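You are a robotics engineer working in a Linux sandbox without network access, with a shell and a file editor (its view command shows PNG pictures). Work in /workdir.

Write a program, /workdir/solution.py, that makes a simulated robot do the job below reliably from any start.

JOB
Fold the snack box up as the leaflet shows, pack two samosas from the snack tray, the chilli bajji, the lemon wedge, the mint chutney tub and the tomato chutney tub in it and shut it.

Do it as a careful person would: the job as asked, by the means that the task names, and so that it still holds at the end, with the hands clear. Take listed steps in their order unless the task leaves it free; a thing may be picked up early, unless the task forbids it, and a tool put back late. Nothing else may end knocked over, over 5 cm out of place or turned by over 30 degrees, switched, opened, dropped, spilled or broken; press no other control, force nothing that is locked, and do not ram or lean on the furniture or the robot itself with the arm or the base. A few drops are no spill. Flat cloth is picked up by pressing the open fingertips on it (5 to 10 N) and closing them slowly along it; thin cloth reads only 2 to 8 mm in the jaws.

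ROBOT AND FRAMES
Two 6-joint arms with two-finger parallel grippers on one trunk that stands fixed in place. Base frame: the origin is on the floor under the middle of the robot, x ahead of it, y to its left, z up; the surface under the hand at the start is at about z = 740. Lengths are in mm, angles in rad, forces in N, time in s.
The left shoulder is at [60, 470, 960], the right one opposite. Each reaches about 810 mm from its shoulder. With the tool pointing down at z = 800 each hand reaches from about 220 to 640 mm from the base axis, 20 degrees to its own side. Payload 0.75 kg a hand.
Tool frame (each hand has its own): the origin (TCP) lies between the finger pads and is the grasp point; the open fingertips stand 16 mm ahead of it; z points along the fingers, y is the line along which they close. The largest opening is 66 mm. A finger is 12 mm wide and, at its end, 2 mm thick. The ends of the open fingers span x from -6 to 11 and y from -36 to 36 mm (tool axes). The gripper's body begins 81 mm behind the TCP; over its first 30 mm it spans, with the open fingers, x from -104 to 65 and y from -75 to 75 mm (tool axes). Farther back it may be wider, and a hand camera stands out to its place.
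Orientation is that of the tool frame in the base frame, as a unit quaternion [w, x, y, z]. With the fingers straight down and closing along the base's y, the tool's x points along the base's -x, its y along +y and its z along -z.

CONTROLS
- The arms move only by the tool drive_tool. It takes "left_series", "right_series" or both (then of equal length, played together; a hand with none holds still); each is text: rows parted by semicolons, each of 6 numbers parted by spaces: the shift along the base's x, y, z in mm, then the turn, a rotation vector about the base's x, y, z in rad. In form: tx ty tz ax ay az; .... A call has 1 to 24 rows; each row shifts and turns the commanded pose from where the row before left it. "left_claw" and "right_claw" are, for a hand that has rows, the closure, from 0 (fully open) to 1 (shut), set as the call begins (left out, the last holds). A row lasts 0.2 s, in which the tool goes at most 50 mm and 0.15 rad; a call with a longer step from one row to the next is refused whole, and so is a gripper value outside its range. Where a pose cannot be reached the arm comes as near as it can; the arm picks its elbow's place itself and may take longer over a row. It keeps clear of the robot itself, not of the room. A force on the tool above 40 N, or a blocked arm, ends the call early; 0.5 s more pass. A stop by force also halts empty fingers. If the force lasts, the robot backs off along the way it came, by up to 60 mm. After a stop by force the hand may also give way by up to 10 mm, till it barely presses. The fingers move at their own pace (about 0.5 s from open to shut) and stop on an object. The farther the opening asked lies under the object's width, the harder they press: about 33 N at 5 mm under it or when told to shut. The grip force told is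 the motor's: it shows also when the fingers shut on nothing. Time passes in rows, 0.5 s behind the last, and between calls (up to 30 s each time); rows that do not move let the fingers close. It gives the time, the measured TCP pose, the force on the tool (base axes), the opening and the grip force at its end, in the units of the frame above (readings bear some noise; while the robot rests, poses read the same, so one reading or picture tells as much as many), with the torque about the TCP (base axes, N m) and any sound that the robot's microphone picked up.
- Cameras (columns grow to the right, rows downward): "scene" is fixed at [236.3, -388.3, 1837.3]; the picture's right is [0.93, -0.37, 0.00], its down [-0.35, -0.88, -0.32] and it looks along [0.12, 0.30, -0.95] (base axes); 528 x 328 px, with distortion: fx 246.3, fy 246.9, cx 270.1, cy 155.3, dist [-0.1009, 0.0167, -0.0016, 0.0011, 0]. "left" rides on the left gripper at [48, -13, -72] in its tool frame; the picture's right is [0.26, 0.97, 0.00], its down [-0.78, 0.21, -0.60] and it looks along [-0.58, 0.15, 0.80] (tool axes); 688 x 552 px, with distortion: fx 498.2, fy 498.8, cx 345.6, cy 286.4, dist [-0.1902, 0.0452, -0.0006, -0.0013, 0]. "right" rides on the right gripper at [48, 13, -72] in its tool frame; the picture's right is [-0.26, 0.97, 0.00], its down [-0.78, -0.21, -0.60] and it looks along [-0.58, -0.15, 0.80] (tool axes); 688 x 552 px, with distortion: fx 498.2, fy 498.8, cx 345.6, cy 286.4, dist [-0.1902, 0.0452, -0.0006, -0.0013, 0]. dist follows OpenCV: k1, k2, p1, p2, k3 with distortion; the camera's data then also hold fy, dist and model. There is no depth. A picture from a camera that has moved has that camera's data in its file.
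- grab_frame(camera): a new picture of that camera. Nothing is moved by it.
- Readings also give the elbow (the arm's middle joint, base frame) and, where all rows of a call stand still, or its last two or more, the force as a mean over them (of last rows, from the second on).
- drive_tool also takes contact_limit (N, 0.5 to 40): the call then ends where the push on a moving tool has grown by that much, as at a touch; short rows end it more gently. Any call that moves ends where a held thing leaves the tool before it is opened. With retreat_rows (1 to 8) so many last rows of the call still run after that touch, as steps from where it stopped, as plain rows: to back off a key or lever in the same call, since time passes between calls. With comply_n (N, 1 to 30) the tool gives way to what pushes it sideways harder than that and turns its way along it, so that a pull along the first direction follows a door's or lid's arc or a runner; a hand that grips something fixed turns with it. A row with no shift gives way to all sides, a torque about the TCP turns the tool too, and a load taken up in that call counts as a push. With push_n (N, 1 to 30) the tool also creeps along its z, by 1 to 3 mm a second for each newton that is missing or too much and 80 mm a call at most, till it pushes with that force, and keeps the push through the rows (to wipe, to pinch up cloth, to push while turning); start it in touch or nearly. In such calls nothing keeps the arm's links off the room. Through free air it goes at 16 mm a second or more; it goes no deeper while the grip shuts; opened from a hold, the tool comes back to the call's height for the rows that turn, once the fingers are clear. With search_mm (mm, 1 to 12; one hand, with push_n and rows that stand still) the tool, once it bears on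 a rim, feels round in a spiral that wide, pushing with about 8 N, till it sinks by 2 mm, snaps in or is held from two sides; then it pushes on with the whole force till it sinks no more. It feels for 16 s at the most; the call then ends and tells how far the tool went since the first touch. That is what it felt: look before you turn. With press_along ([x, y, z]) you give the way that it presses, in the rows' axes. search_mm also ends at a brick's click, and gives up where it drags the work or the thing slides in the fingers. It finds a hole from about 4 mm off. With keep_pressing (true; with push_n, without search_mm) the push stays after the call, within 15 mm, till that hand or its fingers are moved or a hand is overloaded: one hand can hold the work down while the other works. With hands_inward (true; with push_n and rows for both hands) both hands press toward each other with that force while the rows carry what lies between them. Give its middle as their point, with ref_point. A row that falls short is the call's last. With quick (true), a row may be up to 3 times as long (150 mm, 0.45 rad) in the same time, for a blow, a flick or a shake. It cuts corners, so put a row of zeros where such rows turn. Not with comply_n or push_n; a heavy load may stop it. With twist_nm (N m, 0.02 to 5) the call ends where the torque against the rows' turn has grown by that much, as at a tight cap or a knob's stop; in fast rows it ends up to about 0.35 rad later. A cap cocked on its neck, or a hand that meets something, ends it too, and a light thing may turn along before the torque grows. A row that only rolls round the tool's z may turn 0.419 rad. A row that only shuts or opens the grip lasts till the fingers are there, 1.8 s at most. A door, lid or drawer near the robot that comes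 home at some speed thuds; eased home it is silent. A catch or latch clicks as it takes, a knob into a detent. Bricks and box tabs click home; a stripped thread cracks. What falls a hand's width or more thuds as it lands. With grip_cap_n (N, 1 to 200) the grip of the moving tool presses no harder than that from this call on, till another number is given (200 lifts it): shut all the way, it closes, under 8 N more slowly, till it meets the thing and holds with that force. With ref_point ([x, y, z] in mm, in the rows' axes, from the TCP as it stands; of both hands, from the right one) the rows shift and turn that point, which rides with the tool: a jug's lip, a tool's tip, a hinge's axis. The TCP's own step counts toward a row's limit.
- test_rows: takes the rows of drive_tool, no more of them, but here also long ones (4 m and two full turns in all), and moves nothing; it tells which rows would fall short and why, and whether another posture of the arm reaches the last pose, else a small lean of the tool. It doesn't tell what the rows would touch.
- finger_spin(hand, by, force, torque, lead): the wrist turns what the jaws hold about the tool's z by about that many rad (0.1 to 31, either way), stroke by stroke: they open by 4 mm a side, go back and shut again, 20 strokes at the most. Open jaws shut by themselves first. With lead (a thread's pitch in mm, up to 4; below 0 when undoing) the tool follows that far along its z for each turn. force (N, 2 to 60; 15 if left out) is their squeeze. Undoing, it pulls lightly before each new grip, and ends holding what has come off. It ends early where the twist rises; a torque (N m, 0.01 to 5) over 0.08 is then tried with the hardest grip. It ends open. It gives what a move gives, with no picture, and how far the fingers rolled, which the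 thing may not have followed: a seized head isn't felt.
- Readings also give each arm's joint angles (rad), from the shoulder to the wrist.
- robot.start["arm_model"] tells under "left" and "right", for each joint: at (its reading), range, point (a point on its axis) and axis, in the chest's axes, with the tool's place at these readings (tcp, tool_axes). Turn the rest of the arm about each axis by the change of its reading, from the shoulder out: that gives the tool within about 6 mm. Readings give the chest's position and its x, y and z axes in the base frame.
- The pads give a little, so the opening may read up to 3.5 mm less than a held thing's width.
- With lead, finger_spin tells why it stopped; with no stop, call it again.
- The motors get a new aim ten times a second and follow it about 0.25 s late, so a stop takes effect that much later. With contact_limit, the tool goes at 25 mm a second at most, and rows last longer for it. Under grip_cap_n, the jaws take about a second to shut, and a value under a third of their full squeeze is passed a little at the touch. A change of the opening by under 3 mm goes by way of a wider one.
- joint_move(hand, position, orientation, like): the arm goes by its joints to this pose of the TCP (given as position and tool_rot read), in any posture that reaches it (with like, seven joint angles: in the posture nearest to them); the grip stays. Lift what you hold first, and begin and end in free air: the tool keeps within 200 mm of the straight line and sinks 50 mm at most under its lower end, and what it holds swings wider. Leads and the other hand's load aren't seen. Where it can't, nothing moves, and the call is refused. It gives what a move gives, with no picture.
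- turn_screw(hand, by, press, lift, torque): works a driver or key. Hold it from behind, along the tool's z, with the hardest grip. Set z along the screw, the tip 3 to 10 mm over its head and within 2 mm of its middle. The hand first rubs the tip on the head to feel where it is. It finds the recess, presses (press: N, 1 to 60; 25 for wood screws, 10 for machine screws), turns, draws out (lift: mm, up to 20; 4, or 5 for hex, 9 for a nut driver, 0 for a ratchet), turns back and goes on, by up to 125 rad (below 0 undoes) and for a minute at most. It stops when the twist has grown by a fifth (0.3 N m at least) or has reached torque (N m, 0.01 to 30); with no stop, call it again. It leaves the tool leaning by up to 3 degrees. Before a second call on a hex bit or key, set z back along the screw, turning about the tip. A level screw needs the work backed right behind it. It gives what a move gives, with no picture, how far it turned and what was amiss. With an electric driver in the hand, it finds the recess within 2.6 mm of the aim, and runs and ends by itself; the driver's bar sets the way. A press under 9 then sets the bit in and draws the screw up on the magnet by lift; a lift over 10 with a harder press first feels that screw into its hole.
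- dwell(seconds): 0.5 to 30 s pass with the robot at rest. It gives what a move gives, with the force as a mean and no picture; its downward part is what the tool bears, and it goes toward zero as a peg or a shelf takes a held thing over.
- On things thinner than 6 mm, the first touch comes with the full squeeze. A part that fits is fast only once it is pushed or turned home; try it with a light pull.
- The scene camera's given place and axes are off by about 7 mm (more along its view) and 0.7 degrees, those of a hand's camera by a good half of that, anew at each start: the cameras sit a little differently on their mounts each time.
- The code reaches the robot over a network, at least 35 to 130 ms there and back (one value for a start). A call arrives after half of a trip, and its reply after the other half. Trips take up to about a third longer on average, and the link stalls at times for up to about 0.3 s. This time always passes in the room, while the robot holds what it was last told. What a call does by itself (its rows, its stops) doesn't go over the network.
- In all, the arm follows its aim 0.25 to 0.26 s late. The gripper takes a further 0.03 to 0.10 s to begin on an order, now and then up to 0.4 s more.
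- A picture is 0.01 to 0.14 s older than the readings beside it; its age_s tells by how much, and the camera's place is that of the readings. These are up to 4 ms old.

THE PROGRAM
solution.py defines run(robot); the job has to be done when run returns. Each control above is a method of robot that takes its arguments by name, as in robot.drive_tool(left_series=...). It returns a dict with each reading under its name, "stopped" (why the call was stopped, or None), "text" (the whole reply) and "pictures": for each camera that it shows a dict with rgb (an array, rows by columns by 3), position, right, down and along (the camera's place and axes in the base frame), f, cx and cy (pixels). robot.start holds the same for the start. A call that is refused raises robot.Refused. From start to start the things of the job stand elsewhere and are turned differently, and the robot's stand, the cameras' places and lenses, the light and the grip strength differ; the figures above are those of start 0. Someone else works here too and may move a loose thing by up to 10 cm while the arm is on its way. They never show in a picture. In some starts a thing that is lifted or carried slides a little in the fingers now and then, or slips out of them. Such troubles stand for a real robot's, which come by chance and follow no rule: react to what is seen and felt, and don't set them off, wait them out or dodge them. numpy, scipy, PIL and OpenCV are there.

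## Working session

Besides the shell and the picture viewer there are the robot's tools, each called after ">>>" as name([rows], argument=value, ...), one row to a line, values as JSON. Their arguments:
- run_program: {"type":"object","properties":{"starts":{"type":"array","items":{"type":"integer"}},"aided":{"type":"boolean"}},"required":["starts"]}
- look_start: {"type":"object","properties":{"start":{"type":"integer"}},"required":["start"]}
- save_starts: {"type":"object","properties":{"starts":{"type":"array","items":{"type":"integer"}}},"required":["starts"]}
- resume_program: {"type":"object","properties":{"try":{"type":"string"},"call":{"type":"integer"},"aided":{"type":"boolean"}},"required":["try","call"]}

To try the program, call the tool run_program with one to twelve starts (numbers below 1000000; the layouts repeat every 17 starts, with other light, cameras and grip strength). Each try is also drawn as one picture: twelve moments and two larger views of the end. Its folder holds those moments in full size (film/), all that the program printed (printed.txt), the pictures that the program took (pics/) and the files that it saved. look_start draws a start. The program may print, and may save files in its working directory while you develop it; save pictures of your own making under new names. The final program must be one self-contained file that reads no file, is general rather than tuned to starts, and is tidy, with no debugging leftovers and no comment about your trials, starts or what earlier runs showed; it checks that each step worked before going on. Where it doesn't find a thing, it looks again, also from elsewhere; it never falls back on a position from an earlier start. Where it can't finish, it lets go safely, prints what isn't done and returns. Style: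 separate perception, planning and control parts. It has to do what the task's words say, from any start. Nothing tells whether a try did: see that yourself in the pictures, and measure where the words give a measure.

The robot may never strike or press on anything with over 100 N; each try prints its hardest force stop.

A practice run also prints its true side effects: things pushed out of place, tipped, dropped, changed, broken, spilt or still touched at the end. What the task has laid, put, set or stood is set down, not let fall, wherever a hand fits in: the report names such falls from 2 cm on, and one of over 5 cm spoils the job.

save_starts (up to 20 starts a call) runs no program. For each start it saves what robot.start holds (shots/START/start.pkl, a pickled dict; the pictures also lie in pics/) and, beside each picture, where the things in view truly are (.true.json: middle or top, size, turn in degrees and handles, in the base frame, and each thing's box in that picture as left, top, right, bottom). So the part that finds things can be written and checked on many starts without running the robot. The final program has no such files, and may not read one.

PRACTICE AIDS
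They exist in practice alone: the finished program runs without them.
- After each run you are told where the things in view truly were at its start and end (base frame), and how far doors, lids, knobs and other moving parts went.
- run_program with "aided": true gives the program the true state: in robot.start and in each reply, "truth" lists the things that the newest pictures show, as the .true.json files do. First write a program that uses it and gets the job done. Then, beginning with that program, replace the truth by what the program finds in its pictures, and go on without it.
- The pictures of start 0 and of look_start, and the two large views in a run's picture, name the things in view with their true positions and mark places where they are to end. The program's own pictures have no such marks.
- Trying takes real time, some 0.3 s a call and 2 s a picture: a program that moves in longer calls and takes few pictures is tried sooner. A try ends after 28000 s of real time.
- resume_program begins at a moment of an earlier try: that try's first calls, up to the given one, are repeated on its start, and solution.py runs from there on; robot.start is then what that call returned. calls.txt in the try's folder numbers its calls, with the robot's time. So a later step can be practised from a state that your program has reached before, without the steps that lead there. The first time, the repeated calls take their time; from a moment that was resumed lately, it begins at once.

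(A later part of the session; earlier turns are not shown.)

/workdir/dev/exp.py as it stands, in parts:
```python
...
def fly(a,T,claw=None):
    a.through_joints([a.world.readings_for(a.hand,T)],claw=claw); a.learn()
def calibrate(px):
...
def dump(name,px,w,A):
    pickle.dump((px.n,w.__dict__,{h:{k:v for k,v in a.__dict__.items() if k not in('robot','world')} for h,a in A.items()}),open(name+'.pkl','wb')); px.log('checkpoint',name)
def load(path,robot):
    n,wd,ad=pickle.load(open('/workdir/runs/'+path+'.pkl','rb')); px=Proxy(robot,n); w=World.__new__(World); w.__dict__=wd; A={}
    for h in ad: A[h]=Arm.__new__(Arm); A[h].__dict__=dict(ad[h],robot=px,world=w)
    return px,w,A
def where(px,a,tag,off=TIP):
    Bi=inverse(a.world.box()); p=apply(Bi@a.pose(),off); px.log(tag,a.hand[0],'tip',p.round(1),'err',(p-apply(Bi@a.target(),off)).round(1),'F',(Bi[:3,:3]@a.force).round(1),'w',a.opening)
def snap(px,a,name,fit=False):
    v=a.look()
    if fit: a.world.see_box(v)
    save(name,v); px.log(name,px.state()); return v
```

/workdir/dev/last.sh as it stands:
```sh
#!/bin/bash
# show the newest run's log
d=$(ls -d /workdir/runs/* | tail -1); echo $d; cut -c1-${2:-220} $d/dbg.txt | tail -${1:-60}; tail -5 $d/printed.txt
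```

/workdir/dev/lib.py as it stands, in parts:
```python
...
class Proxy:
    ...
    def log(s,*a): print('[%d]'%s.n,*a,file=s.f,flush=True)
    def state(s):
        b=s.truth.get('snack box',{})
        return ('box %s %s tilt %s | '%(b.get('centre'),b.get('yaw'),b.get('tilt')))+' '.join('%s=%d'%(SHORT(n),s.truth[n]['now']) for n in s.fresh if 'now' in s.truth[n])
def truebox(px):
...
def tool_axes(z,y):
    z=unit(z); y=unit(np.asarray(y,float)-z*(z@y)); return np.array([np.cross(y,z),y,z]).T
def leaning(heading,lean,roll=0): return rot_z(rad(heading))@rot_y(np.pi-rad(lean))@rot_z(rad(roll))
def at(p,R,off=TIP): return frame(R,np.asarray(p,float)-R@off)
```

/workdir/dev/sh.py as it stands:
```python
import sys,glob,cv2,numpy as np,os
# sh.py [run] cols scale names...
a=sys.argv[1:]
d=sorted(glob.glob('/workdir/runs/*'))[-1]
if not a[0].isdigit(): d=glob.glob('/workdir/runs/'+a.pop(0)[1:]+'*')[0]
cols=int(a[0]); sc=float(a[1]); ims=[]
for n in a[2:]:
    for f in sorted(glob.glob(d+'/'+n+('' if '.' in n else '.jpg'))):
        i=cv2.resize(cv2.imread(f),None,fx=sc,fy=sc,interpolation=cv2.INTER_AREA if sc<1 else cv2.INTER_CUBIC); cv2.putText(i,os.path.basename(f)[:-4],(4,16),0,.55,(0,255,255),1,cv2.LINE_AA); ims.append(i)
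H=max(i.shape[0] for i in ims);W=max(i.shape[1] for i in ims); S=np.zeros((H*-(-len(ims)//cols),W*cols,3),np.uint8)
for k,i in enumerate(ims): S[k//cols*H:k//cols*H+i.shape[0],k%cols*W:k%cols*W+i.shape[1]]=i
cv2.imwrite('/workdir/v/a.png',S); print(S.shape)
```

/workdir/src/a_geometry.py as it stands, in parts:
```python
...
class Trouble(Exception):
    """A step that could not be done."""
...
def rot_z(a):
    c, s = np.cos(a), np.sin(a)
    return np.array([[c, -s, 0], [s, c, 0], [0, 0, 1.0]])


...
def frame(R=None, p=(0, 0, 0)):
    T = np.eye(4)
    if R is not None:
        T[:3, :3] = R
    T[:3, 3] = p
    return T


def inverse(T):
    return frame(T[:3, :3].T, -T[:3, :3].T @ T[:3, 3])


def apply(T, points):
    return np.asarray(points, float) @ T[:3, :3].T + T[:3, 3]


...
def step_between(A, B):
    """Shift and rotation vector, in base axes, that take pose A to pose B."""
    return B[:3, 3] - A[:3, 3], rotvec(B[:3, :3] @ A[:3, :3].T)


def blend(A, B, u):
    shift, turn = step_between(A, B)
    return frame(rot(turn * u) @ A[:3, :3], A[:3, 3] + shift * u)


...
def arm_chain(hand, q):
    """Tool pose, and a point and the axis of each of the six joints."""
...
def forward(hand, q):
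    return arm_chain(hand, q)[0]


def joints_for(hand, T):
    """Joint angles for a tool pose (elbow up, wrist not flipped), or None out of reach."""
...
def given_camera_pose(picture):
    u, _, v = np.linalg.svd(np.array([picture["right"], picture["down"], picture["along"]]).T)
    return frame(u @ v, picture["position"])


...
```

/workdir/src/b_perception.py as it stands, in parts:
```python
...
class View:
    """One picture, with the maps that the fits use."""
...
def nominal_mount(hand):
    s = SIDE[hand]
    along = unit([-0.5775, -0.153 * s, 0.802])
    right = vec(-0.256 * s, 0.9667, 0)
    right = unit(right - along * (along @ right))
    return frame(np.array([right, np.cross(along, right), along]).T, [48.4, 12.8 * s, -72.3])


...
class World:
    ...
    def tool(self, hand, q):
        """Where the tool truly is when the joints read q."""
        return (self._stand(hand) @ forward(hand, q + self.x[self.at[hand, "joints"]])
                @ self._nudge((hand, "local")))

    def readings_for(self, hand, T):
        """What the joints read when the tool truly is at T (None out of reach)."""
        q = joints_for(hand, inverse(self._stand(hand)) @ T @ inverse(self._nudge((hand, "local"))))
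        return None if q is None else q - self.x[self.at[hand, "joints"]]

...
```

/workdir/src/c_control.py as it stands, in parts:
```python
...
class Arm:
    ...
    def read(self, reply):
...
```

>>> run_program(starts=[8,4], aided=true)

```text
start 8: the program ran to its end; ended at 267 s after 122 calls; force stops 0; side effects: none; picture: runs/012_start8/film.png
truly, at the start (base frame, mm): snack box middle [422.0, 31.0, 741.0], turned 177.0 degrees; samosa middle [569.0, 425.0, 762.0], turned 92.0 degrees; snack box inside top [422.0, 29.0, 743.0], turned 177.0 degrees; samosa middle [505.0, 446.0, 762.0], turned 152.0 degrees; chilli bajji middle [412.0, 405.0, 756.0], turned -178.0 degrees; lemon wedge middle [405.0, 462.0, 755.0], turned -168.0 degrees; mint chutney tub middle [642.0, -427.0, 755.0], turned 151.0 degrees; tomato chutney tub middle [315.0, -388.0, 755.0], turned 179.0 degrees; snack box right back ear middle [295.0, -83.0, 741.0], turned to 0.0 degrees (shut 90.0, open 0.0); snack box back wall middle [415.0, -90.0, 741.0], turned to -0.0 degrees (shut 90.0, open 0.0); snack box right lid wing middle [298.0, -203.0, 741.0], turned to 0.0 degrees (shut 90.0, open 0.0); snack box lid middle [409.0, -205.0, 741.0], turned to 0.0 degrees (shut 90.0, open 0.0); snack box right side middle [301.0, 37.0, 741.0], turned to 0.0 degrees (shut 90.0, open 0.0); snack box left back ear middle [536.0, -96.0, 741.0], turned to 0.0 degrees (shut 90.0, open 0.0); snack box left lid wing middle [520.0, -214.0, 741.0], turned to 0.0 degrees (shut 90.0, open 0.0); snack box left side middle [542.0, 24.0, 741.0], turned to 0.0 degrees (shut 90.0, open 0.0)
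truly, at the end (base frame, mm): snack box middle [422.0, 31.0, 741.0], turned 177.0 degrees; samosa middle [569.0, 425.0, 762.0], turned 92.0 degrees; snack box inside top [422.0, 29.0, 743.0], turned 177.0 degrees; samosa middle [505.0, 446.0, 762.0], turned 152.0 degrees; chilli bajji middle [412.0, 405.0, 756.0], turned -178.0 degrees; lemon wedge middle [405.0, 462.0, 755.0], turned -168.0 degrees; mint chutney tub middle [642.0, -427.0, 755.0], turned 151.0 degrees; tomato chutney tub middle [315.0, -388.0, 755.0], turned 179.0 degrees; snack box lid flap middle [403.0, -316.0, 741.0], turned to 0.0 degrees (shut 90.0, open 0.0); snack tray middle [476.0, 436.0, 746.0], turned 92.0 degrees; snack box right lid wing middle [298.0, -203.0, 741.0], turned to 0.0 degrees (shut 90.0, open 0.0); snack box lid middle [409.0, -205.0, 741.0], turned to 0.0 degrees (shut 90.0, open 0.0); snack box inner wall middle [431.0, 206.0, 741.0], turned to 0.0 degrees (shut 90.0, open 0.0); snack box wall top middle [430.0, 179.0, 741.0], turned to -0.0 degrees (shut 90.0, open 0.0); snack box right front ear middle [308.0, 159.0, 741.0], turned to -0.0 degrees (shut 90.0, open 0.0); snack box left lid wing middle [520.0, -214.0, 741.0], turned to 0.0 degrees (shut 90.0, open 0.0)
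truly, parts that move: snack box right back ear turns from 90 (shut) to 0 (open) degrees: 0 at the start, 0 to 0 on the way, 0 at the end; snack box back wall turns from 90 (shut) to 0 (open) degrees: -0 at the start, -0 to -0 on the way, -0 at the end; snack box right lid wing turns from 90 (shut) to 0 (open) degrees: 0 at the start, 0 to 0 on the way, 0 at the end; snack box lid turns from 90 (shut) to 0 (open) degrees: 0 at the start, 0 to 0 on the way, 0 at the end; snack box right side turns from 90 (shut) to 0 (open) degrees: 0 at the start, 0 to 0 on the way, 0 at the end; snack box left back ear turns from 90 (shut) to 0 (open) degrees: 0 at the start, 0 to 0 on the way, 0 at the end; snack box left lid wing turns from 90 (shut) to 0 (open) degrees: 0 at the start, 0 to 0 on the way, 0 at the end; snack box left side turns from 90 (shut) to 0 (open) degrees: 0 at the start, 0 to 0 on the way, 0 at the end

start 4: the program ran to its end; ended at 262 s after 122 calls; force stops 0; side effects: none; picture: runs/012_start4/film.png
truly, at the start (base frame, mm): snack box middle [380.0, -4.0, 741.0], turned 174.0 degrees; samosa middle [682.0, 363.0, 762.0], turned 165.0 degrees; snack box inside top [380.0, -6.0, 743.0], turned 174.0 degrees; samosa middle [749.0, 357.0, 762.0], turned 105.0 degrees; chilli bajji middle [601.0, 301.0, 756.0], turned -165.0 degrees; lemon wedge middle [581.0, 356.0, 755.0], turned -155.0 degrees; mint chutney tub middle [533.0, -470.0, 755.0], turned -131.0 degrees; tomato chutney tub middle [537.0, -384.0, 755.0], turned -121.0 degrees; snack box back wall middle [368.0, -125.0, 741.0], turned to -0.0 degrees (shut 90.0, open 0.0); snack box lid middle [356.0, -239.0, 741.0], turned to 0.0 degrees (shut 90.0, open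 0.0); snack box left back ear middle [488.0, -136.0, 741.0], turned to 0.0 degrees (shut 90.0, open 0.0); snack box left lid wing middle [466.0, -254.0, 741.0], turned to 0.0 degrees (shut 90.0, open 0.0); snack box right back ear middle [248.0, -112.0, 741.0], turned to 0.0 degrees (shut 90.0, open 0.0); snack box right lid wing middle [246.0, -232.0, 741.0], turned to 0.0 degrees (shut 90.0, open 0.0); snack box left side middle [500.0, -16.0, 741.0], turned to 0.0 degrees (shut 90.0, open 0.0); snack box lid flap middle [345.0, -350.0, 741.0], turned to 0.0 degrees (shut 90.0, open 0.0)
truly, at the end (base frame, mm): snack box middle [380.0, -4.0, 741.0], turned 174.0 degrees; samosa middle [682.0, 363.0, 762.0], turned 165.0 degrees; snack box inside top [380.0, -6.0, 743.0], turned 174.0 degrees; samosa middle [749.0, 357.0, 762.0], turned 105.0 degrees; chilli bajji middle [601.0, 301.0, 756.0], turned -165.0 degrees; lemon wedge middle [581.0, 356.0, 755.0], turned -155.0 degrees; mint chutney tub middle [533.0, -470.0, 755.0], turned -131.0 degrees; tomato chutney tub middle [537.0, -384.0, 755.0], turned -121.0 degrees; snack box lid flap middle [345.0, -350.0, 741.0], turned to 0.0 degrees (shut 90.0, open 0.0); snack box lid middle [356.0, -239.0, 741.0], turned to 0.0 degrees (shut 90.0, open 0.0); snack box right lid wing middle [246.0, -232.0, 741.0], turned to 0.0 degrees (shut 90.0, open 0.0); snack box left lid wing middle [466.0, -254.0, 741.0], turned to 0.0 degrees (shut 90.0, open 0.0); snack box inner wall middle [397.0, 170.0, 741.0], turned to 0.0 degrees (shut 90.0, open 0.0); snack box wall top middle [395.0, 143.0, 741.0], turned to -0.0 degrees (shut 90.0, open 0.0); snack box right front ear middle [272.0, 129.0, 741.0], turned to -0.0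 degrees (shut 90.0, open 0.0); snack box back wall middle [368.0, -125.0, 741.0], turned to -0.0 degrees (shut 90.0, open 0.0)
truly, parts that move: snack box back wall turns from 90 (shut) to 0 (open) degrees: -0 at the start, -0 to -0 on the way, -0 at the end; snack box lid turns from 90 (shut) to 0 (open) degrees: 0 at the start, 0 to 0 on the way, 0 at the end; snack box left back ear turns from 90 (shut) to 0 (open) degrees: 0 at the start, 0 to 0 on the way, 0 at the end; snack box left lid wing turns from 90 (shut) to 0 (open) degrees: 0 at the start, 0 to 0 on the way, 0 at the end; snack box right back ear turns from 90 (shut) to 0 (open) degrees: 0 at the start, 0 to 0 on the way, 0 at the end; snack box right lid wing turns from 90 (shut) to 0 (open) degrees: 0 at the start, 0 to 0 on the way, 0 at the end; snack box left side turns from 90 (shut) to 0 (open) degrees: 0 at the start, 0 to 0 on the way, 0 at the end; snack box lid flap turns from 90 (shut) to 0 (open) degrees: 0 at the start, 0 to 0 on the way, 0 at the end
```

```bash
cd /workdir && cat > dev/id2.py <<'EOF'
exec(open('/workdir/dev/lib.py').read())
W=1300;H=640;im=np.full((H,W,3),255,np.uint8);col=[(255,0,0),(0,160,0),(0,0,255),(200,0,200)];n=0
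def grav(q):
    T,P,Ax=arm_chain('right',q); z=T[:3,2]; x=T[:3,0]
    pts=[P[1]+(P[2]-P[1])*.62,P[2]+(P[3]-P[2])*.35,P[2]+(P[3]-P[2])*.83,P[3]+z*40,P[3]+z*110]; m=[.79,.32,.41,.115,.6]; first=[1,2,3,4,5]
    return np.array([sum(mi*np.cross(p-P[j],[0,0,-9.81e-3])@Ax[j] for p,mi,f in zip(pts,m,first) if f>=j) for j in range(6)])
for f in sorted(glob.glob('/workdir/runs/012*/id.pkl')):
  for h in HANDS:
    D=[d for d in pickle.load(open(f,'rb')) if d['h']==h]
    print(f[-20:],h,'q-raw sd',np.degrees(np.std([d['q']-d['raw'] for d in D],0)),'mean',np.degrees(np.mean([d['q']-d['raw'] for d in D],0)))
    for key in('q','raw'): print('  dwell change sd',key,np.degrees(np.std([d[key]-p[key] for p,d in zip(D,D[1:]) if d['tag']=='dwell'],0)))
    for j in range(6):
        ox,oy=(j%3)*430+(215 if j not in(1,2) else 20),(j//3)*320+(160 if j!=1 else 60)
        cv2.line(im,(ox-200,oy),(ox+400,oy),(200,200,200))
        for k in range(1,len(D)):
            d,p=D[k],D[k-1]
            if d['tag']!='step' or abs(d['raw'][j]-p['raw'][j])<rad(.4): continue
            x=grav(d['raw'])[j]*[0,45,100,400,400,0][j]+(np.degrees(d['raw'][j]-p['raw'][j])*30 if j in(0,5) else 0); y=np.degrees(d['aim'][j]-d['raw'][j])
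            cv2.circle(im,(int(ox+x),int(oy-y*(90 if j==1 else 120))),3,col[n],-1 if d['raw'][j]>p['raw'][j] else 1)
    n+=1
cv2.imwrite('/workdir/v/a.png',im)
EOF
python dev/id2.py
```

```text
ns/012_start4/id.pkl left q-raw sd [0.05 0.04 0.06 0.14 0.08 0.16] mean [-0.   -0.12  0.11  0.04 -0.02  0.  ]
  dwell change sd q [0.08 0.09 0.14 0.16 0.13 0.19]
  dwell change sd raw [0.09 0.08 0.16 0.08 0.11 0.11]
ns/012_start4/id.pkl right q-raw sd [0.05 0.05 0.07 0.13 0.07 0.15] mean [-0.   -0.12  0.11  0.01 -0.02  0.02]
  dwell change sd q [0.08 0.08 0.15 0.18 0.17 0.2 ]
  dwell change sd raw [0.07 0.07 0.15 0.11 0.15 0.1 ]
ns/012_start8/id.pkl left q-raw sd [0.05 0.04 0.06 0.11 0.07 0.12] mean [-0.   -0.13  0.12  0.04 -0.03  0.01]
  dwell change sd q [0.06 0.1  0.14 0.15 0.1  0.14]
  dwell change sd raw [0.04 0.11 0.13 0.08 0.07 0.04]
ns/012_start8/id.pkl right q-raw sd [0.05 0.05 0.06 0.11 0.06 0.12] mean [ 0.   -0.12  0.1   0.01 -0.02  0.03]
  dwell change sd q [0.08 0.09 0.12 0.16 0.13 0.16]
  dwell change sd raw [0.08 0.1  0.1  0.11 0.14 0.08]
```

View /workdir/v/a.png

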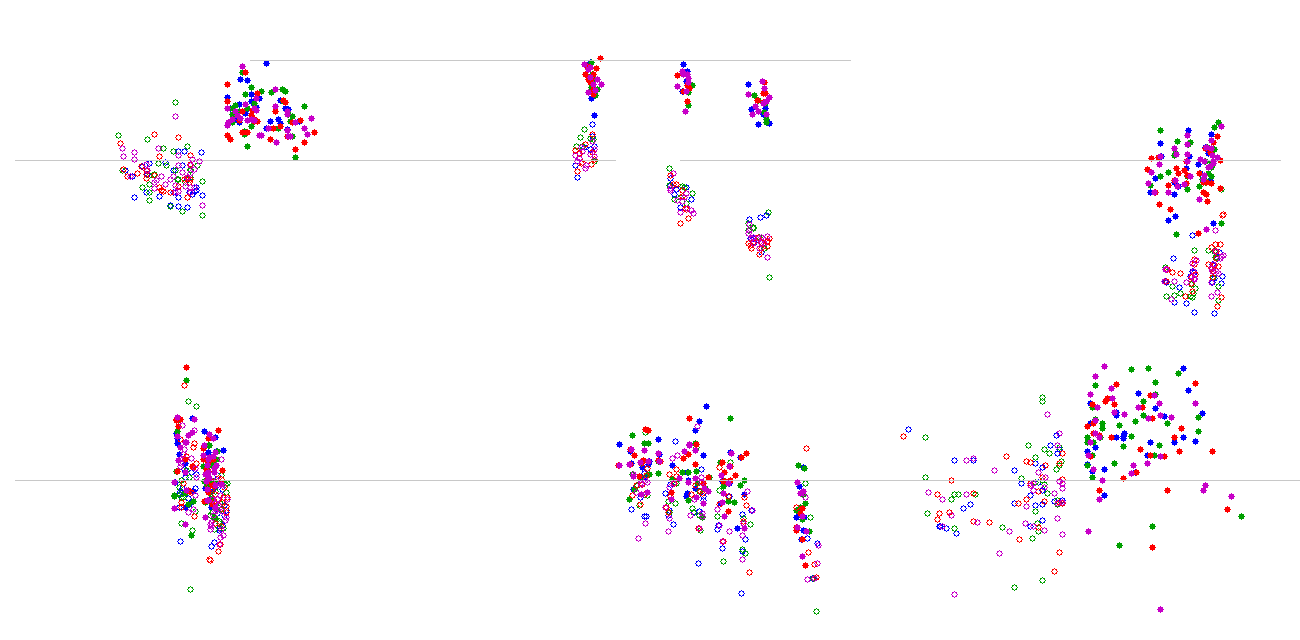

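```bash
cd /workdir && cat > dev/id3.py <<'EOF'
exec(open('/workdir/dev/lib.py').read())
from scipy.optimize import least_squares
def grav(q):
    T,P,Ax=arm_chain('right',q); z=T[:3,2]; x=T[:3,0]
    pts=[P[1]+(P[2]-P[1])*.62,P[2]+(P[3]-P[2])*.35,P[2]+(P[3]-P[2])*.83,P[3]+z*40,P[3]+z*110]; m=[.79,.32,.41,.115,.6]; first=[1,2,3,4,5]
    return np.array([sum(mi*np.cross(p-P[j],[0,0,-9.81e-3])@Ax[j] for p,mi,f in zip(pts,m,first) if f>=j) for j in range(6)])
S=[]
for f in sorted(glob.glob('/workdir/runs/012*/id.pkl')):
  for h in HANDS:
    D=[d for d in pickle.load(open(f,'rb')) if d['h']==h]
    for p,d in zip(D,D[1:]):
        if d['tag']!='dwell': d['g']=grav(d['q']); d['q0']=p['q']; d['aim0']=p['aim']; d['n']=len(d['path'])-1; S.append(d)
G=np.array([d['g'] for d in S]);aim=np.array([d['aim'] for d in S]);q=np.array([d['q'] for d in S]);q0=np.array([d['q0'] for d in S]);n=np.array([d['n'] for d in S])[:,None]
v=(aim-np.array([d['aim0'] for d in S]))/n
def pred(p):
    p=p.reshape(5,6); c=aim+rad(p[0]+p[1]*G); b=rad(np.abs(p[2]+p[3]*abs(G))); return np.clip(q0,c-b,c+b)-p[4]*v
p0=np.r_[np.zeros(6),0,.2,.13,0,.5,0,.25,.2,.4,.1,.1,.3,0,.1,0,0,0,0,np.zeros(6)]
r=least_squares(lambda p:np.r_[np.degrees(pred(p)-q).ravel(),(p-p0)*.3],p0,loss='soft_l1',f_scale=.2)
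np.set_printoptions(precision=3)
print(r.x.reshape(5,6)); E=pred(r.x)-q; print('sd',np.degrees(E.std(0))); print(np.corrcoef(E.T))
tip=lambda q:apply(forward('right',q),TIP)
C=np.array([rot_z(-a[0])@(tip(a+e)-tip(a)) for a,e in zip(q,E)])
for k in(2,5,8,20): print(k,C[n[:,0]==k].std(0),C[n[:,0]==k].mean(0))
EOF
python dev/id3.py
```

```text
[[-0.128 -0.04   0.953  0.042 -0.029 -0.11 ]
 [ 0.     0.168 -0.108  0.43   0.765 -0.   ]
 [ 0.296  0.093  0.343  0.107  0.054  0.207]
 [-0.     0.092  0.019 -0.251 -0.005  0.   ]
 [-0.082  0.063  0.068  0.047  0.106  0.092]]
sd [0.134 0.115 0.157 0.259 0.189 0.312]
[[ 1.     0.215 -0.032 -0.461  0.006  0.503]
 [ 0.215  1.    -0.54  -0.144  0.275  0.13 ]
 [-0.032 -0.54   1.     0.163 -0.632 -0.129]
 [-0.461 -0.144  0.163  1.    -0.1   -0.804]
 [ 0.006  0.275 -0.632 -0.1    1.     0.048]
 [ 0.503  0.13  -0.129 -0.804  0.048  1.   ]]
2 [0.713 0.769 0.788] [-0.075  0.052  0.044]
5 [0.645 0.762 0.625] [ 0.005 -0.139 -0.069]
8 [0.624 0.65  0.66 ] [-0.029 -0.034  0.025]
20 [0.628 0.819 0.723] [ 0.01  -0.387 -0.083]
```

```bash
cd /workdir && cat > src/c_control.py <<'EOF'


# ======================================================================================
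# Control
# ======================================================================================

STIFFNESS = vec(80, 300, 260, 25, 60, 10.4)         # of the joints, N m per rad
SAG = rad([0, 0.168, 0.205, 0.8, 0.765, 0])         # per N m of the arm's weight
PLAY = rad([0.29, 0.093, 0.4, 0.1, 0.05, 0.2])      # how far a joint trails its aim by friction
PLAY_UNDER_LOAD = rad([0, 0.092, 0, 0, 0, 0])       # and how that grows, per N m
ROW_TIME, MOST_ROWS = 0.2, 24


def joint_loads(hand, q, push):
    """Torques on the joints from the arm's weight, and from exerting push at the fingertips."""
    T, points, axes = arm_chain(hand, q)
    top, elbow, wrist = points[1:4]
    masses = [(0.79, top + (elbow - top) * 0.62, 2), (0.32, elbow + (wrist - elbow) * 0.35, 3),
              (0.41, elbow + (wrist - elbow) * 0.83, 4), (0.715, wrist + T[:3, 2] * 99, 6)]
    weight = np.zeros(6)
    for mass, centre, joints in masses:
        weight[:joints] -= 9.81e-3 * mass * np.cross(axes, centre - points)[:joints, 2]
    return weight, -(np.cross(apply(T, TIP) - points, push) * axes).sum(1) / 1000


class Arm:
    """Leads one soft arm along true poses, making up for its joints' sag, friction and errors."""

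    def __init__(self, robot, world, hand):
        self.robot, self.world, self.hand = robot, world, hand
        self.read(robot.start)
        self._start_afresh()

    def _start_afresh(self):
        """At the start and after a stop, the motors' aim is about where the arm stands."""
        self.goal = self.q.copy()                   # where the joints should be
        self.aim = forward(self.hand, self.q)       # what the motors were last told
        self.push = np.zeros(3)                     # force that the fingertips should exert
        self.trend = np.zeros(6)                    # the way each joint last went
        self.trust = 0                              # how often the aim has been checked

    def read(self, reply):
        hand = self.hand
        w, x, y, z = reply[hand + "_tool_rot"]
        angles = np.delete(np.array(reply[hand + "_joint angles"], float), 2)
        T = frame(Rotation.from_quat([x, y, z, w]).as_matrix(), reply[hand + "_position"])
        q = joints_for(hand, T)
        self.q = angles if q is None or abs(q - angles).max() > 0.2 else q
        self.opening = float(reply[hand + "_gripper_width"])
        self.force = np.array(reply[hand + "_contact_force"], float)

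    def pose(self):
        return self.world.tool(self.hand, self.q)

    def target(self):
        return self.world.tool(self.hand, self.goal)

    def tip(self):
        return apply(self.pose(), TIP)

    def lag(self):
        """How far the fingertips are from where they should be."""
        return apply(self.target(), TIP) - self.tip()

    def _rows(self, stations, pushes, speed):
        """Joint goals and pushes, one for each row, through the stations, with a soft end."""
        fine, force, cost = [self.goal], [self.push], [0.0]
        T = forward(self.hand, self.goal)
        for q, push in zip(stations, pushes):
            q0, push0 = fine[-1], force[-1]
            for u in np.linspace(0, 1, int(abs(q - q0).max() / 0.03) + 2)[1:]:
                fine.append(q0 + (q - q0) * u)
                force.append(push0 + (push - push0) * u)
                before, T = T, forward(self.hand, fine[-1])
                shift, turn = step_between(before, T)
                cost.append(cost[-1] + 1e-6 + max(
                    np.linalg.norm(shift) / (speed * ROW_TIME),
                    np.linalg.norm(turn) / min(0.11, 0.03 + speed * 0.0008),
                    abs(fine[-1] - fine[-2]).max() / 0.16,
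                    np.linalg.norm(force[-1] - force[-2]) / 2.0))
        total = cost[-1]
        marks = np.linspace(0, total, int(np.ceil(total)) + 1)[1:]
        if total > 1.5 and speed > 45:
            last = marks[-1] - marks[-2]
            marks = np.r_[marks[0] * 0.35, marks[:-1], total - last * vec(0.45, 0.15, 0)]
        return [(np.array([np.interp(m, cost, c) for c in np.transpose(fine)]),
                 np.array([np.interp(m, cost, c) for c in np.transpose(force)])) for m in marks]

    def _step(self, q, push):
        """The row that brings the joints to q with this push."""
        weight, load = joint_loads(self.hand, q, push)
        before = joint_loads(self.hand, self.goal, self.push)[1]
        play = PLAY + PLAY_UNDER_LOAD * abs(weight + load)
        change = q - self.goal - (load - before) / STIFFNESS
        self.trend = np.clip(self.trend + change / (0.1 * play), -1, 1)
        aim = forward(self.hand, q - SAG * weight - load / STIFFNESS + self.trend * play)
        row = np.concatenate(step_between(self.aim, aim))
        self.aim, self.goal, self.push = aim, q, push
        return row

    def through_joints(self, stations, speed=160, claw=None, push=None, **options):
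        """Go through joint readings; push is a force, or one for each station."""
        pushes = np.broadcast_to(np.zeros(3) if push is None else push, (len(stations), 3))
        rows = self._rows(stations, pushes, speed)
        if claw is not None:
            options[self.hand + "_claw"] = float(np.clip(1 - claw / OPEN, 0, 1))
        reply = None
        for chunk in np.array_split(np.arange(len(rows)), -(-len(rows) // MOST_ROWS)):
            text = ";".join(" ".join("%.5f" % v for v in self._step(*rows[i])) for i in chunk)
            reply = self.robot.drive_tool(**{self.hand + "_series": text}, **options)
            self.read(reply)
            if reply["stopped"] or "short by" in reply["text"]:
                self._start_afresh()
                raise Trouble("the %s arm was held up (%s)"
                              % (self.hand, reply["stopped"] or "out of reach"))
        return reply

    def follow(self, poses, speed=50, **options):
        """Go through true poses in straight lines."""
        dense, pushes = [], []
        push = options.pop("push", None)
        wanted = np.broadcast_to(np.zeros(3) if push is None else push, (len(poses), 3))
        before, push0 = self.target(), self.push
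        for T, push in zip(poses, wanted):
            shift, turn = step_between(before, T)
            count = int(max(np.linalg.norm(shift) / 12, np.linalg.norm(turn) / 0.08)) + 1
            for u in np.linspace(0, 1, count + 1)[1:]:
                dense.append(self.world.readings_for(self.hand, blend(before, T, u)))
                pushes.append(push0 + (push - push0) * u)
            before, push0 = T, push
        if any(q is None for q in dense):
            raise Trouble("a pose is out of the %s arm's reach" % self.hand)
        return self.through_joints(dense, speed, push=np.array(pushes), **options)

    def learn(self):
        """In free air, whatever keeps the tool off its goal is an error in the aim on record."""
        gain = max(1 / (1 + self.trust), 0.4)
        shift, turn = step_between(forward(self.hand, self.goal), forward(self.hand, self.q))
        self.aim = frame(rot(gain * turn) @ self.aim[:3, :3], self.aim[:3, 3] + gain * shift)
        self.goal = self.goal + gain * (self.q - self.goal)
        self.trust += 1

    def settle(self, T, within=1.0, tries=3):
        """Bring the tool to a pose in free air."""
        for _ in range(tries):
            self.learn()
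            if np.linalg.norm(self.tip() - apply(T, TIP)) < within:
                break
            self.follow([T], 40)

    def grip(self, opening, **options):
        return self.through_joints([self.goal], claw=opening, push=self.push, **options)

    def look(self):
        picture = self.robot.grab_frame(camera=self.hand)["pictures"][self.hand]
        q = joints_for(self.hand, given_camera_pose(picture) @ inverse(nominal_mount(self.hand)))
        return View(self.hand, picture, self.q if q is None else q, self.opening)
EOF
python - <<'EOF'
import re
s=open('/workdir/dev/exp.py').read()
s=s.replace("""'w',a.opening)""","""'w',a.opening)
    T,P,Ax=arm_chain(a.hand,a.q); tau=-((np.cross(T[:3,3]-P,a.force)*Ax).sum(1)/1000+Ax@np.array(px.last[a.hand+'_ft_torque']))
    pickle.dump((a.q,joints_for(a.hand,a.aim),tau,joint_loads(a.hand,a.q,np.zeros(3))[0]),open('tau.pkl','ab'))""")
open('/workdir/dev/exp.py','w').write(s)
EOF
cat > solution.py <<'EOF'
exec(open('/workdir/dev/exp.py').read())
def run(robot):
    px=Proxy(robot); w,A=calibrate(px); dump('cal',px,w,A); L,R=A['left'],A['right']; B=w.box()
    H=B@at([55,20,CARD+3],leaning(-170,35,0)); fly(L,frame(H[:3,:3],H[:3,3]+[0,0,50]),claw=66); H2=frame(H[:3,:3],H[:3,3]+[0,0,15]); L.follow([H2]); where(px,L,'pre'); L.settle(H2)
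    L.follow([H,H],30,push=[(0,0,0),(0,0,-10)]); where(px,L,'hold')
    Rt=tool_axes([.45,-.15,-1],[0,1,0]); off=vec(3.5,33,16); P=lambda y,z:B@at([-40,y,z],Rt,off); Fb=lambda *f:B[:3,:3]@vec(*f)
    fly(R,P(155,70),claw=66); R.follow([P(153,15)]); where(px,R,'pre',off); R.settle(P(153,15)); snap(px,R,'s0',True); B=w.box(); R.follow([P(151,10)]); where(px,R,'pre',off); R.learn()
    R.follow([P(150,1)],25); where(px,R,'down',off); dump('down',px,w,A)
    R.follow([P(145,2.5),P(145,2.5)],20,push=[(0,0,0),Fb(0,-5,0)]); where(px,R,'in',off); snap(px,R,'s1')
    for k,ph in enumerate([5,10,20,30,45]):
        c,s=np.cos(rad(ph)),np.sin(rad(ph))
        R.follow([P(96.6+48.3*c,2.5+48.3*s)],20,push=Fb(0,-5*c,-4*s)); where(px,R,'lift',off); snap(px,R,'s%d'%(k+2))
    for k,y in enumerate([110,97,85,75]):
        R.follow([P(y,30)],20); where(px,R,'push',off); px.log(px.state()); snap(px,R,'t%d'%k)
        R.follow([P(140,30)],40); px.log(px.state()); snap(px,R,'u%d'%k)
    px.dwell(seconds=10); snap(px,R,'u9'); where(px,L,'hold')
EOF
```

```text
(no output)
```

>>> run_program(starts=[8], aided=true)

```text
start 8: the program ran to its end; ended at 104 s after 60 calls; force stops 0; side effects: snack box is still touched; picture: runs/013_start8/film.png
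truly, at the start (base frame, mm): snack box middle [422.0, 31.0, 741.0], turned 177.0 degrees; samosa middle [569.0, 425.0, 762.0], turned 92.0 degrees; snack box inside top [422.0, 29.0, 743.0], turned 177.0 degrees; samosa middle [505.0, 446.0, 762.0], turned 152.0 degrees; chilli bajji middle [412.0, 405.0, 756.0], turned -178.0 degrees; lemon wedge middle [405.0, 462.0, 755.0], turned -168.0 degrees; mint chutney tub middle [642.0, -427.0, 755.0], turned 151.0 degrees; tomato chutney tub middle [315.0, -388.0, 755.0], turned 179.0 degrees; snack box right back ear middle [295.0, -83.0, 741.0], turned to 0.0 degrees (shut 90.0, open 0.0); snack box back wall middle [415.0, -90.0, 741.0], turned to -0.0 degrees (shut 90.0, open 0.0); snack box right lid wing middle [298.0, -203.0, 741.0], turned to 0.0 degrees (shut 90.0, open 0.0); snack box lid middle [409.0, -205.0, 741.0], turned to 0.0 degrees (shut 90.0, open 0.0); snack box right side middle [301.0, 37.0, 741.0], turned to 0.0 degrees (shut 90.0, open 0.0); snack box left back ear middle [536.0, -96.0, 741.0], turned to 0.0 degrees (shut 90.0, open 0.0); snack box left lid wing middle [520.0, -214.0, 741.0], turned to 0.0 degrees (shut 90.0, open 0.0); snack box left side middle [542.0, 24.0, 741.0], turned to 0.0 degrees (shut 90.0, open 0.0)
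truly, at the end (base frame, mm): snack box middle [425.0, 33.0, 741.0], turned 178.0 degrees; samosa middle [569.0, 425.0, 762.0], turned 92.0 degrees; snack box inside top [424.0, 31.0, 743.0], turned 178.0 degrees; samosa middle [505.0, 446.0, 762.0], turned 152.0 degrees; chilli bajji middle [412.0, 405.0, 756.0], turned -178.0 degrees; lemon wedge middle [405.0, 462.0, 755.0], turned -168.0 degrees; mint chutney tub middle [642.0, -427.0, 755.0], turned 151.0 degrees; tomato chutney tub middle [315.0, -388.0, 755.0], turned 179.0 degrees; snack box front wall middle [429.0, 153.0, 741.0], turned to 0.0 degrees (shut 90.0, open 0.0); snack box right side middle [304.0, 37.0, 742.0], turned to 0.8 degrees (shut 90.0, open 0.0); snack box wall top middle [430.0, 181.0, 742.0], turned to -0.0 degrees (shut 90.0, open 0.0); snack box inner wall middle [431.0, 208.0, 742.0], turned to -0.0 degrees (shut 90.0, open 0.0); snack box right front ear middle [309.0, 159.0, 742.0], turned to 0.0 degrees (shut 90.0, open 0.0); snack box back wall middle [420.0, -88.0, 741.0], turned to 0.0 degrees (shut 90.0, open 0.0); snack box left front ear middle [550.0, 150.0, 742.0], turned to 0.0 degrees (shut 90.0, open 0.0); snack box left side middle [545.0, 28.0, 742.0], turned to 0.0 degrees (shut 90.0, open 0.0)
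truly, parts that move: snack box right back ear turns from 90 (shut) to 0 (open) degrees: 0 at the start, 0 to 0 on the way, 0 at the end; snack box back wall turns from 90 (shut) to 0 (open) degrees: -0 at the start, -0 to -0 on the way, 0 at the end; snack box right lid wing turns from 90 (shut) to 0 (open) degrees: 0 at the start, 0 to 0 on the way, 0 at the end; snack box lid turns from 90 (shut) to 0 (open) degrees: 0 at the start, 0 to 0 on the way, 0 at the end; snack box right side turns from 90 (shut) to 0 (open) degrees: 0 at the start, 0 to 1.6 on the way, 0.8 at the end; snack box left back ear turns from 90 (shut) to 0 (open) degrees: 0 at the start, 0 to 0 on the way, 0 at the end; snack box left lid wing turns from 90 (shut) to 0 (open) degrees: 0 at the start, 0 to 0 on the way, 0 at the end; snack box left side turns from 90 (shut) to 0 (open) degrees: 0 at the start, 0 to 0 on the way, 0 at the end
```

```bash
cd /workdir; dev/last.sh 42 150; python dev/sh.py 3 0.6 s1 s3 s5 s6 t1 t3
```

```text
/workdir/runs/013_start8
[20] checkpoint cal
[22] pre l tip [55.7 19.2 21.3] err [ 0.7 -0.8  0.4] F [3.4 4.  3.6] w 65.9
[25] hold l tip [55.7 20.2  7. ] err [0.7 0.2 1.1] F [-0.8  1.4  8.6] w 65.8
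[27] pre r tip [-40.4 153.   15.5] err [-0.4 -0.   0.5] F [-0.9  1.7  2.4] w 66.0
[28] s0 box [422.0, 31.0, 741.0] 177.0 tilt 0 | Rside=0 front=0 Rbackear=0 walltop=0 inner=0 Rfrontear=0 back=0 Lfrontear=0
[29] pre r tip [-40.5 151.5  10.1] err [-0.5  0.5  0.1] F [-6.   4.1  2.2] w 66.0
[30] down r tip [-38.7 149.5   3.1] err [ 1.3 -0.5  2.1] F [-5.   3.6  5.5] w 66.0
[30] checkpoint down
[31] in r tip [-40.3 141.8   3.8] err [-0.3 -3.2  1.3] F [-2.2  4.8  0.8] w 66.0
[32] s1 box [424.0, 32.0, 741.0] 178.0 tilt 0 | Rside=0 front=0 Rbackear=0 walltop=0 inner=0 Rfrontear=0 back=0 Lfrontear=0
[33] lift r tip [-40.3 140.8   4.8] err [-0.3 -4.  -1.9] F [ 5.2  2.5 -6.9] w 66.0
[34] s2 box [424.0, 32.0, 741.0] 178.0 tilt 0 | Rside=1 front=0 Rbackear=0 walltop=0 inner=0 Rfrontear=0 back=0 Lfrontear=0
[35] lift r tip [-45.4 124.2  12.4] err [ -5.4 -20.    1.5] F [ 1.6 -1.9 -4.5] w 66.0
[36] s3 box [425.0, 33.0, 741.0] 178.0 tilt 0 | front=0 Rside=0 Rbackear=0 walltop=0 inner=0 Rfrontear=0 back=0 Lfrontear=0
[37] lift r tip [-45.2 124.2  18.9] err [ -5.2 -17.8  -0.1] F [-0.8 -0.5 -5.3] w 66.0
[38] s4 box [425.0, 33.0, 741.0] 178.0 tilt 0 | front=0 Rside=0 Rbackear=0 walltop=0 inner=0 Rfrontear=0 back=0 Lfrontear=0
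[39] lift r tip [-45.9 123.9  24.8] err [ -5.9 -14.5  -1.9] F [-0.5  0.5 -5.5] w 66.0
[40] s5 box [425.0, 33.0, 741.0] 178.0 tilt 0 | front=0 Rside=0 Rbackear=0 walltop=0 inner=0 Rfrontear=0 back=0 Lfrontear=0
[41] lift r tip [-46.1 119.2  33.5] err [ -6.1 -11.5  -3.1] F [-0.9  0.9 -4.1] w 66.0
[42] s6 box [425.0, 33.0, 741.0] 178.0 tilt 0 | front=0 Rside=0 walltop=0 Rbackear=0 inner=0 Rfrontear=0 back=0 Lfrontear=0
[43] push r tip [-40.6 108.8  29.9] err [-0.6 -1.2 -0.1] F [-6.9  5.3  2.3] w 66.0
[43] box [425.0, 33.0, 741.0] 178.0 tilt 0 | front=0 Rside=0 walltop=0 Rbackear=0 inner=0 Rfrontear=0 back=0 Lfrontear=0
[44] t0 box [425.0, 33.0, 741.0] 178.0 tilt 0 | front=0 Rside=0 walltop=0 Rbackear=0 inner=0 Rfrontear=0 back=0 Lfrontear=0
[45] box [425.0, 33.0, 741.0] 178.0 tilt 0 | front=0 Rside=0 walltop=0 Rbackear=0 inner=0 Rfrontear=0 back=0 Lfrontear=0
[46] u0 box [425.0, 33.0, 741.0] 178.0 tilt 0 | front=0 Rside=0 walltop=0 Rbackear=0 inner=0 Rfrontear=0 back=0 Lfrontear=0
[47] push r tip [-40.3  96.7  29.4] err [-0.3 -0.3 -0.6] F [-6.8  4.7  2.3] w 66.0
[47] box [425.0, 33.0, 741.0] 178.0 tilt 0 | front=0 Rside=0 walltop=0 Rbackear=0 inner=0 back=0 Rfrontear=0 Lfrontear=0
[48] t1 box [425.0, 33.0, 741.0] 178.0 tilt 0 | front=0 Rside=0 walltop=0 Rbackear=0 inner=0 back=0 Rfrontear=0 Lfrontear=0
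[49] box [425.0, 33.0, 741.0] 178.0 tilt 0 | front=0 Rside=0 walltop=0 Rbackear=0 inner=0 Rfrontear=0 back=0 Lfrontear=0
[50] u1 box [425.0, 33.0, 741.0] 178.0 tilt 0 | front=0 Rside=0 walltop=0 Rbackear=0 inner=0 Rfrontear=0 back=0 Lfrontear=0
[51] push r tip [-40.3  84.   29.6] err [-0.3 -1.  -0.4] F [-7.2  5.2  2.5] w 66.0
[51] box [425.0, 33.0, 741.0] 178.0 tilt 0 | front=0 walltop=0 Rside=0 back=0 Rbackear=0 inner=0 Rfrontear=0 Lfrontear=0
[52] t2 box [425.0, 33.0, 741.0] 178.0 tilt 0 | front=0 walltop=0 Rside=0 back=0 Rbackear=0 inner=0 Rfrontear=0 Lfrontear=0
[53] box [425.0, 33.0, 741.0] 178.0 tilt 0 | front=0 Rside=0 walltop=0 Rbackear=0 inner=0 Rfrontear=0 back=0 Lfrontear=0
[54] u2 box [425.0, 33.0, 741.0] 178.0 tilt 0 | front=0 Rside=0 walltop=0 Rbackear=0 inner=0 Rfrontear=0 back=0 Lfrontear=0
[55] push r tip [-40.9  74.7  28.5] err [-0.9 -0.3 -1.5] F [-6.4  5.5  2.6] w 66.0
[55] box [425.0, 33.0, 741.0] 178.0 tilt 0 | front=0 walltop=0 Rside=0 back=0 inner=0 Rbackear=0 Rfrontear=0 Lfrontear=0
[56] t3 box [425.0, 33.0, 741.0] 178.0 tilt 0 | front=0 walltop=0 Rside=0 back=0 inner=0 Rbackear=0 Rfrontear=0 Lfrontear=0
[57] box [425.0, 33.0, 741.0] 178.0 tilt 0 | front=0 Rside=0 walltop=0 Rbackear=0 inner=0 Rfrontear=0 back=0 Lfrontear=0
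[58] u3 box [425.0, 33.0, 741.0] 178.0 tilt 0 | front=0 Rside=0 walltop=0 Rbackear=0 inner=0 Rfrontear=0 back=0 Lfrontear=0
[60] u9 box [425.0, 33.0, 741.0] 178.0 tilt 0 | front=0 Rside=0 walltop=0 Rbackear=0 inner=0 Rfrontear=0 back=0 Lfrontear=0
[60] hold l tip [55.8 20.2  7. ] err [0.7 0.2 1.1] F [-0.8  1.4  8.6] w 65.8
(662, 1239, 3)
```

View /workdir/v/a.png

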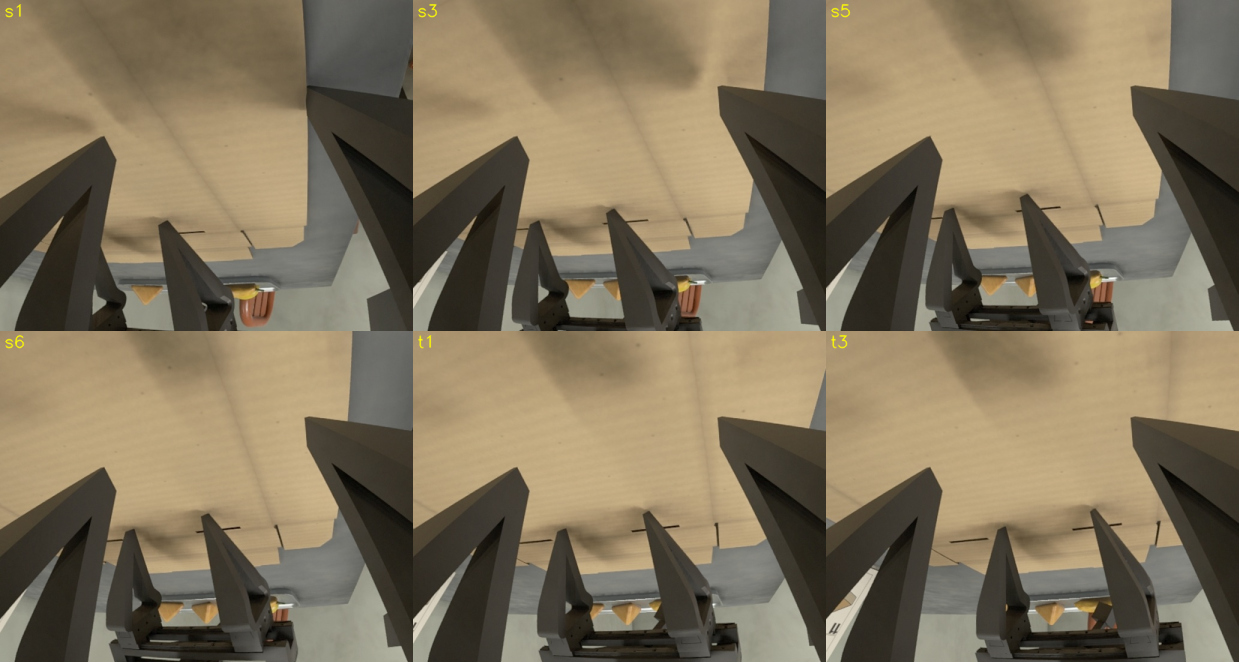

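```bash
cd /workdir && cat > solution.py <<'EOF'
exec(open('/workdir/dev/exp.py').read())
def run(robot):
    px,w,A=load('013_start8/cal',robot); L,R=A['left'],A['right']; B=w.box()
    H=B@at([50,-10,CARD+3],leaning(-170,38,0)); fly(L,frame(H[:3,:3],H[:3,3]+[0,0,50]),claw=66); H2=frame(H[:3,:3],H[:3,3]+[0,0,15]); L.follow([H2]); L.learn()
    L.follow([H,H],30,push=[(0,0,0),(0,0,-22)]); where(px,L,'hold')
    Rt=tool_axes([.35,-.2,-1],[0,1,0]); off=vec(3.5,33,16); P=lambda y,z:B@at([0,y,z],Rt,off); Fb=lambda *f:B[:3,:3]@vec(*f)
    fly(R,P(155,70),claw=66); R.follow([P(153,15)]); R.learn(); snap(px,R,'s0',True); B=w.box(); dump('down',px,w,A)
    for rep in range(2):
        R.follow([P(150,10),P(149,1.5)],25); where(px,R,'down',off)
        R.follow([P(145,1.5),P(145,1.5)],20,push=[(0,0,0),Fb(0,-9,-1)]); where(px,R,'in',off)
        for k,ph in enumerate([3,6,12,20]):
            c,s=np.cos(rad(ph)),np.sin(rad(ph))
            R.follow([P(96.6+48.3*c,2.5+48.3*s)],10,push=Fb(0,-9*c,-9*s+1)); where(px,R,'lift',off); snap(px,R,'s%d%d'%(rep,k))
            if R.lag()@Fb(0,1,0)>10: break
        R.follow([P(155,22)],30); snap(px,R,'u%d'%rep); R.learn()
    px.dwell(seconds=10); snap(px,R,'u9'); where(px,L,'hold')
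EOF
sed -i "s/'%s=%d'%/'%s=%.1f'%/; s/if 'now' in s.truth\[n\])/if 'now' in s.truth[n] and abs(s.truth[n]['now'])>0.15)/" dev/lib.py
```

```text
(no output)
```

>>> resume_program(try="013_start8", call=20, aided=true)

```text
start 8: the program ran to its end; ended at 93 s after 32 calls; force stops 0; side effects: snack box is still touched; picture: runs/014_start8/film.png
truly, at the start (base frame, mm): snack box middle [422.0, 31.0, 741.0], turned 177.0 degrees; samosa middle [569.0, 425.0, 762.0], turned 92.0 degrees; snack box inside top [422.0, 29.0, 743.0], turned 177.0 degrees; samosa middle [505.0, 446.0, 762.0], turned 152.0 degrees; chilli bajji middle [412.0, 405.0, 756.0], turned -178.0 degrees; lemon wedge middle [405.0, 462.0, 755.0], turned -168.0 degrees; mint chutney tub middle [642.0, -427.0, 755.0], turned 151.0 degrees; tomato chutney tub middle [315.0, -388.0, 755.0], turned 179.0 degrees; snack box right back ear middle [295.0, -83.0, 741.0], turned to 0.0 degrees (shut 90.0, open 0.0); snack box back wall middle [415.0, -90.0, 741.0], turned to -0.0 degrees (shut 90.0, open 0.0); snack box right lid wing middle [298.0, -203.0, 741.0], turned to 0.0 degrees (shut 90.0, open 0.0); snack box lid middle [409.0, -205.0, 741.0], turned to 0.0 degrees (shut 90.0, open 0.0); snack box right side middle [301.0, 37.0, 741.0], turned to 0.0 degrees (shut 90.0, open 0.0); snack box left back ear middle [536.0, -96.0, 741.0], turned to 0.0 degrees (shut 90.0, open 0.0); snack box left lid wing middle [520.0, -214.0, 741.0], turned to 0.0 degrees (shut 90.0, open 0.0); snack box left side middle [542.0, 24.0, 741.0], turned to 0.0 degrees (shut 90.0, open 0.0)
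truly, at the end (base frame, mm): snack box middle [423.0, 32.0, 741.0], turned 177.0 degrees; samosa middle [569.0, 425.0, 762.0], turned 92.0 degrees; snack box inside top [423.0, 30.0, 743.0], turned 177.0 degrees; samosa middle [505.0, 446.0, 762.0], turned 152.0 degrees; chilli bajji middle [412.0, 405.0, 756.0], turned -178.0 degrees; lemon wedge middle [405.0, 462.0, 755.0], turned -168.0 degrees; mint chutney tub middle [642.0, -427.0, 755.0], turned 151.0 degrees; tomato chutney tub middle [315.0, -388.0, 755.0], turned 179.0 degrees; snack box right side middle [302.0, 37.0, 742.0], turned to 0.3 degrees (shut 90.0, open 0.0); snack box front wall middle [428.0, 152.0, 741.0], turned to 0.0 degrees (shut 90.0, open 0.0); snack box wall top middle [430.0, 180.0, 742.0], turned to -0.0 degrees (shut 90.0, open 0.0); snack box inner wall middle [431.0, 206.0, 742.0], turned to -0.0 degrees (shut 90.0, open 0.0); snack box left side middle [544.0, 26.0, 741.0], turned to 0.0 degrees (shut 90.0, open 0.0); snack box left front ear middle [549.0, 148.0, 742.0], turned to 0.0 degrees (shut 90.0, open 0.0); snack box right front ear middle [308.0, 159.0, 742.0], turned to 0.0 degrees (shut 90.0, open 0.0); snack box back wall middle [418.0, -89.0, 741.0], turned to 0.0 degrees (shut 90.0, open 0.0)
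truly, parts that move: snack box right back ear turns from 90 (shut) to 0 (open) degrees: 0 at the start, 0 to 0 on the way, 0 at the end; snack box back wall turns from 90 (shut) to 0 (open) degrees: -0 at the start, -0 to -0 on the way, 0 at the end; snack box right lid wing turns from 90 (shut) to 0 (open) degrees: 0 at the start, 0 to 0 on the way, 0 at the end; snack box lid turns from 90 (shut) to 0 (open) degrees: 0 at the start, 0 to 0 on the way, 0 at the end; snack box right side turns from 90 (shut) to 0 (open) degrees: 0 at the start, 0 to 7.2 on the way, 0.3 at the end; snack box left back ear turns from 90 (shut) to 0 (open) degrees: 0 at the start, 0 to 0 on the way, 0 at the end; snack box left lid wing turns from 90 (shut) to 0 (open) degrees: 0 at the start, 0 to 0 on the way, 0 at the end; snack box left side turns from 90 (shut) to 0 (open) degrees: 0 at the start, 0 to 0 on the way, 0 at the end
```

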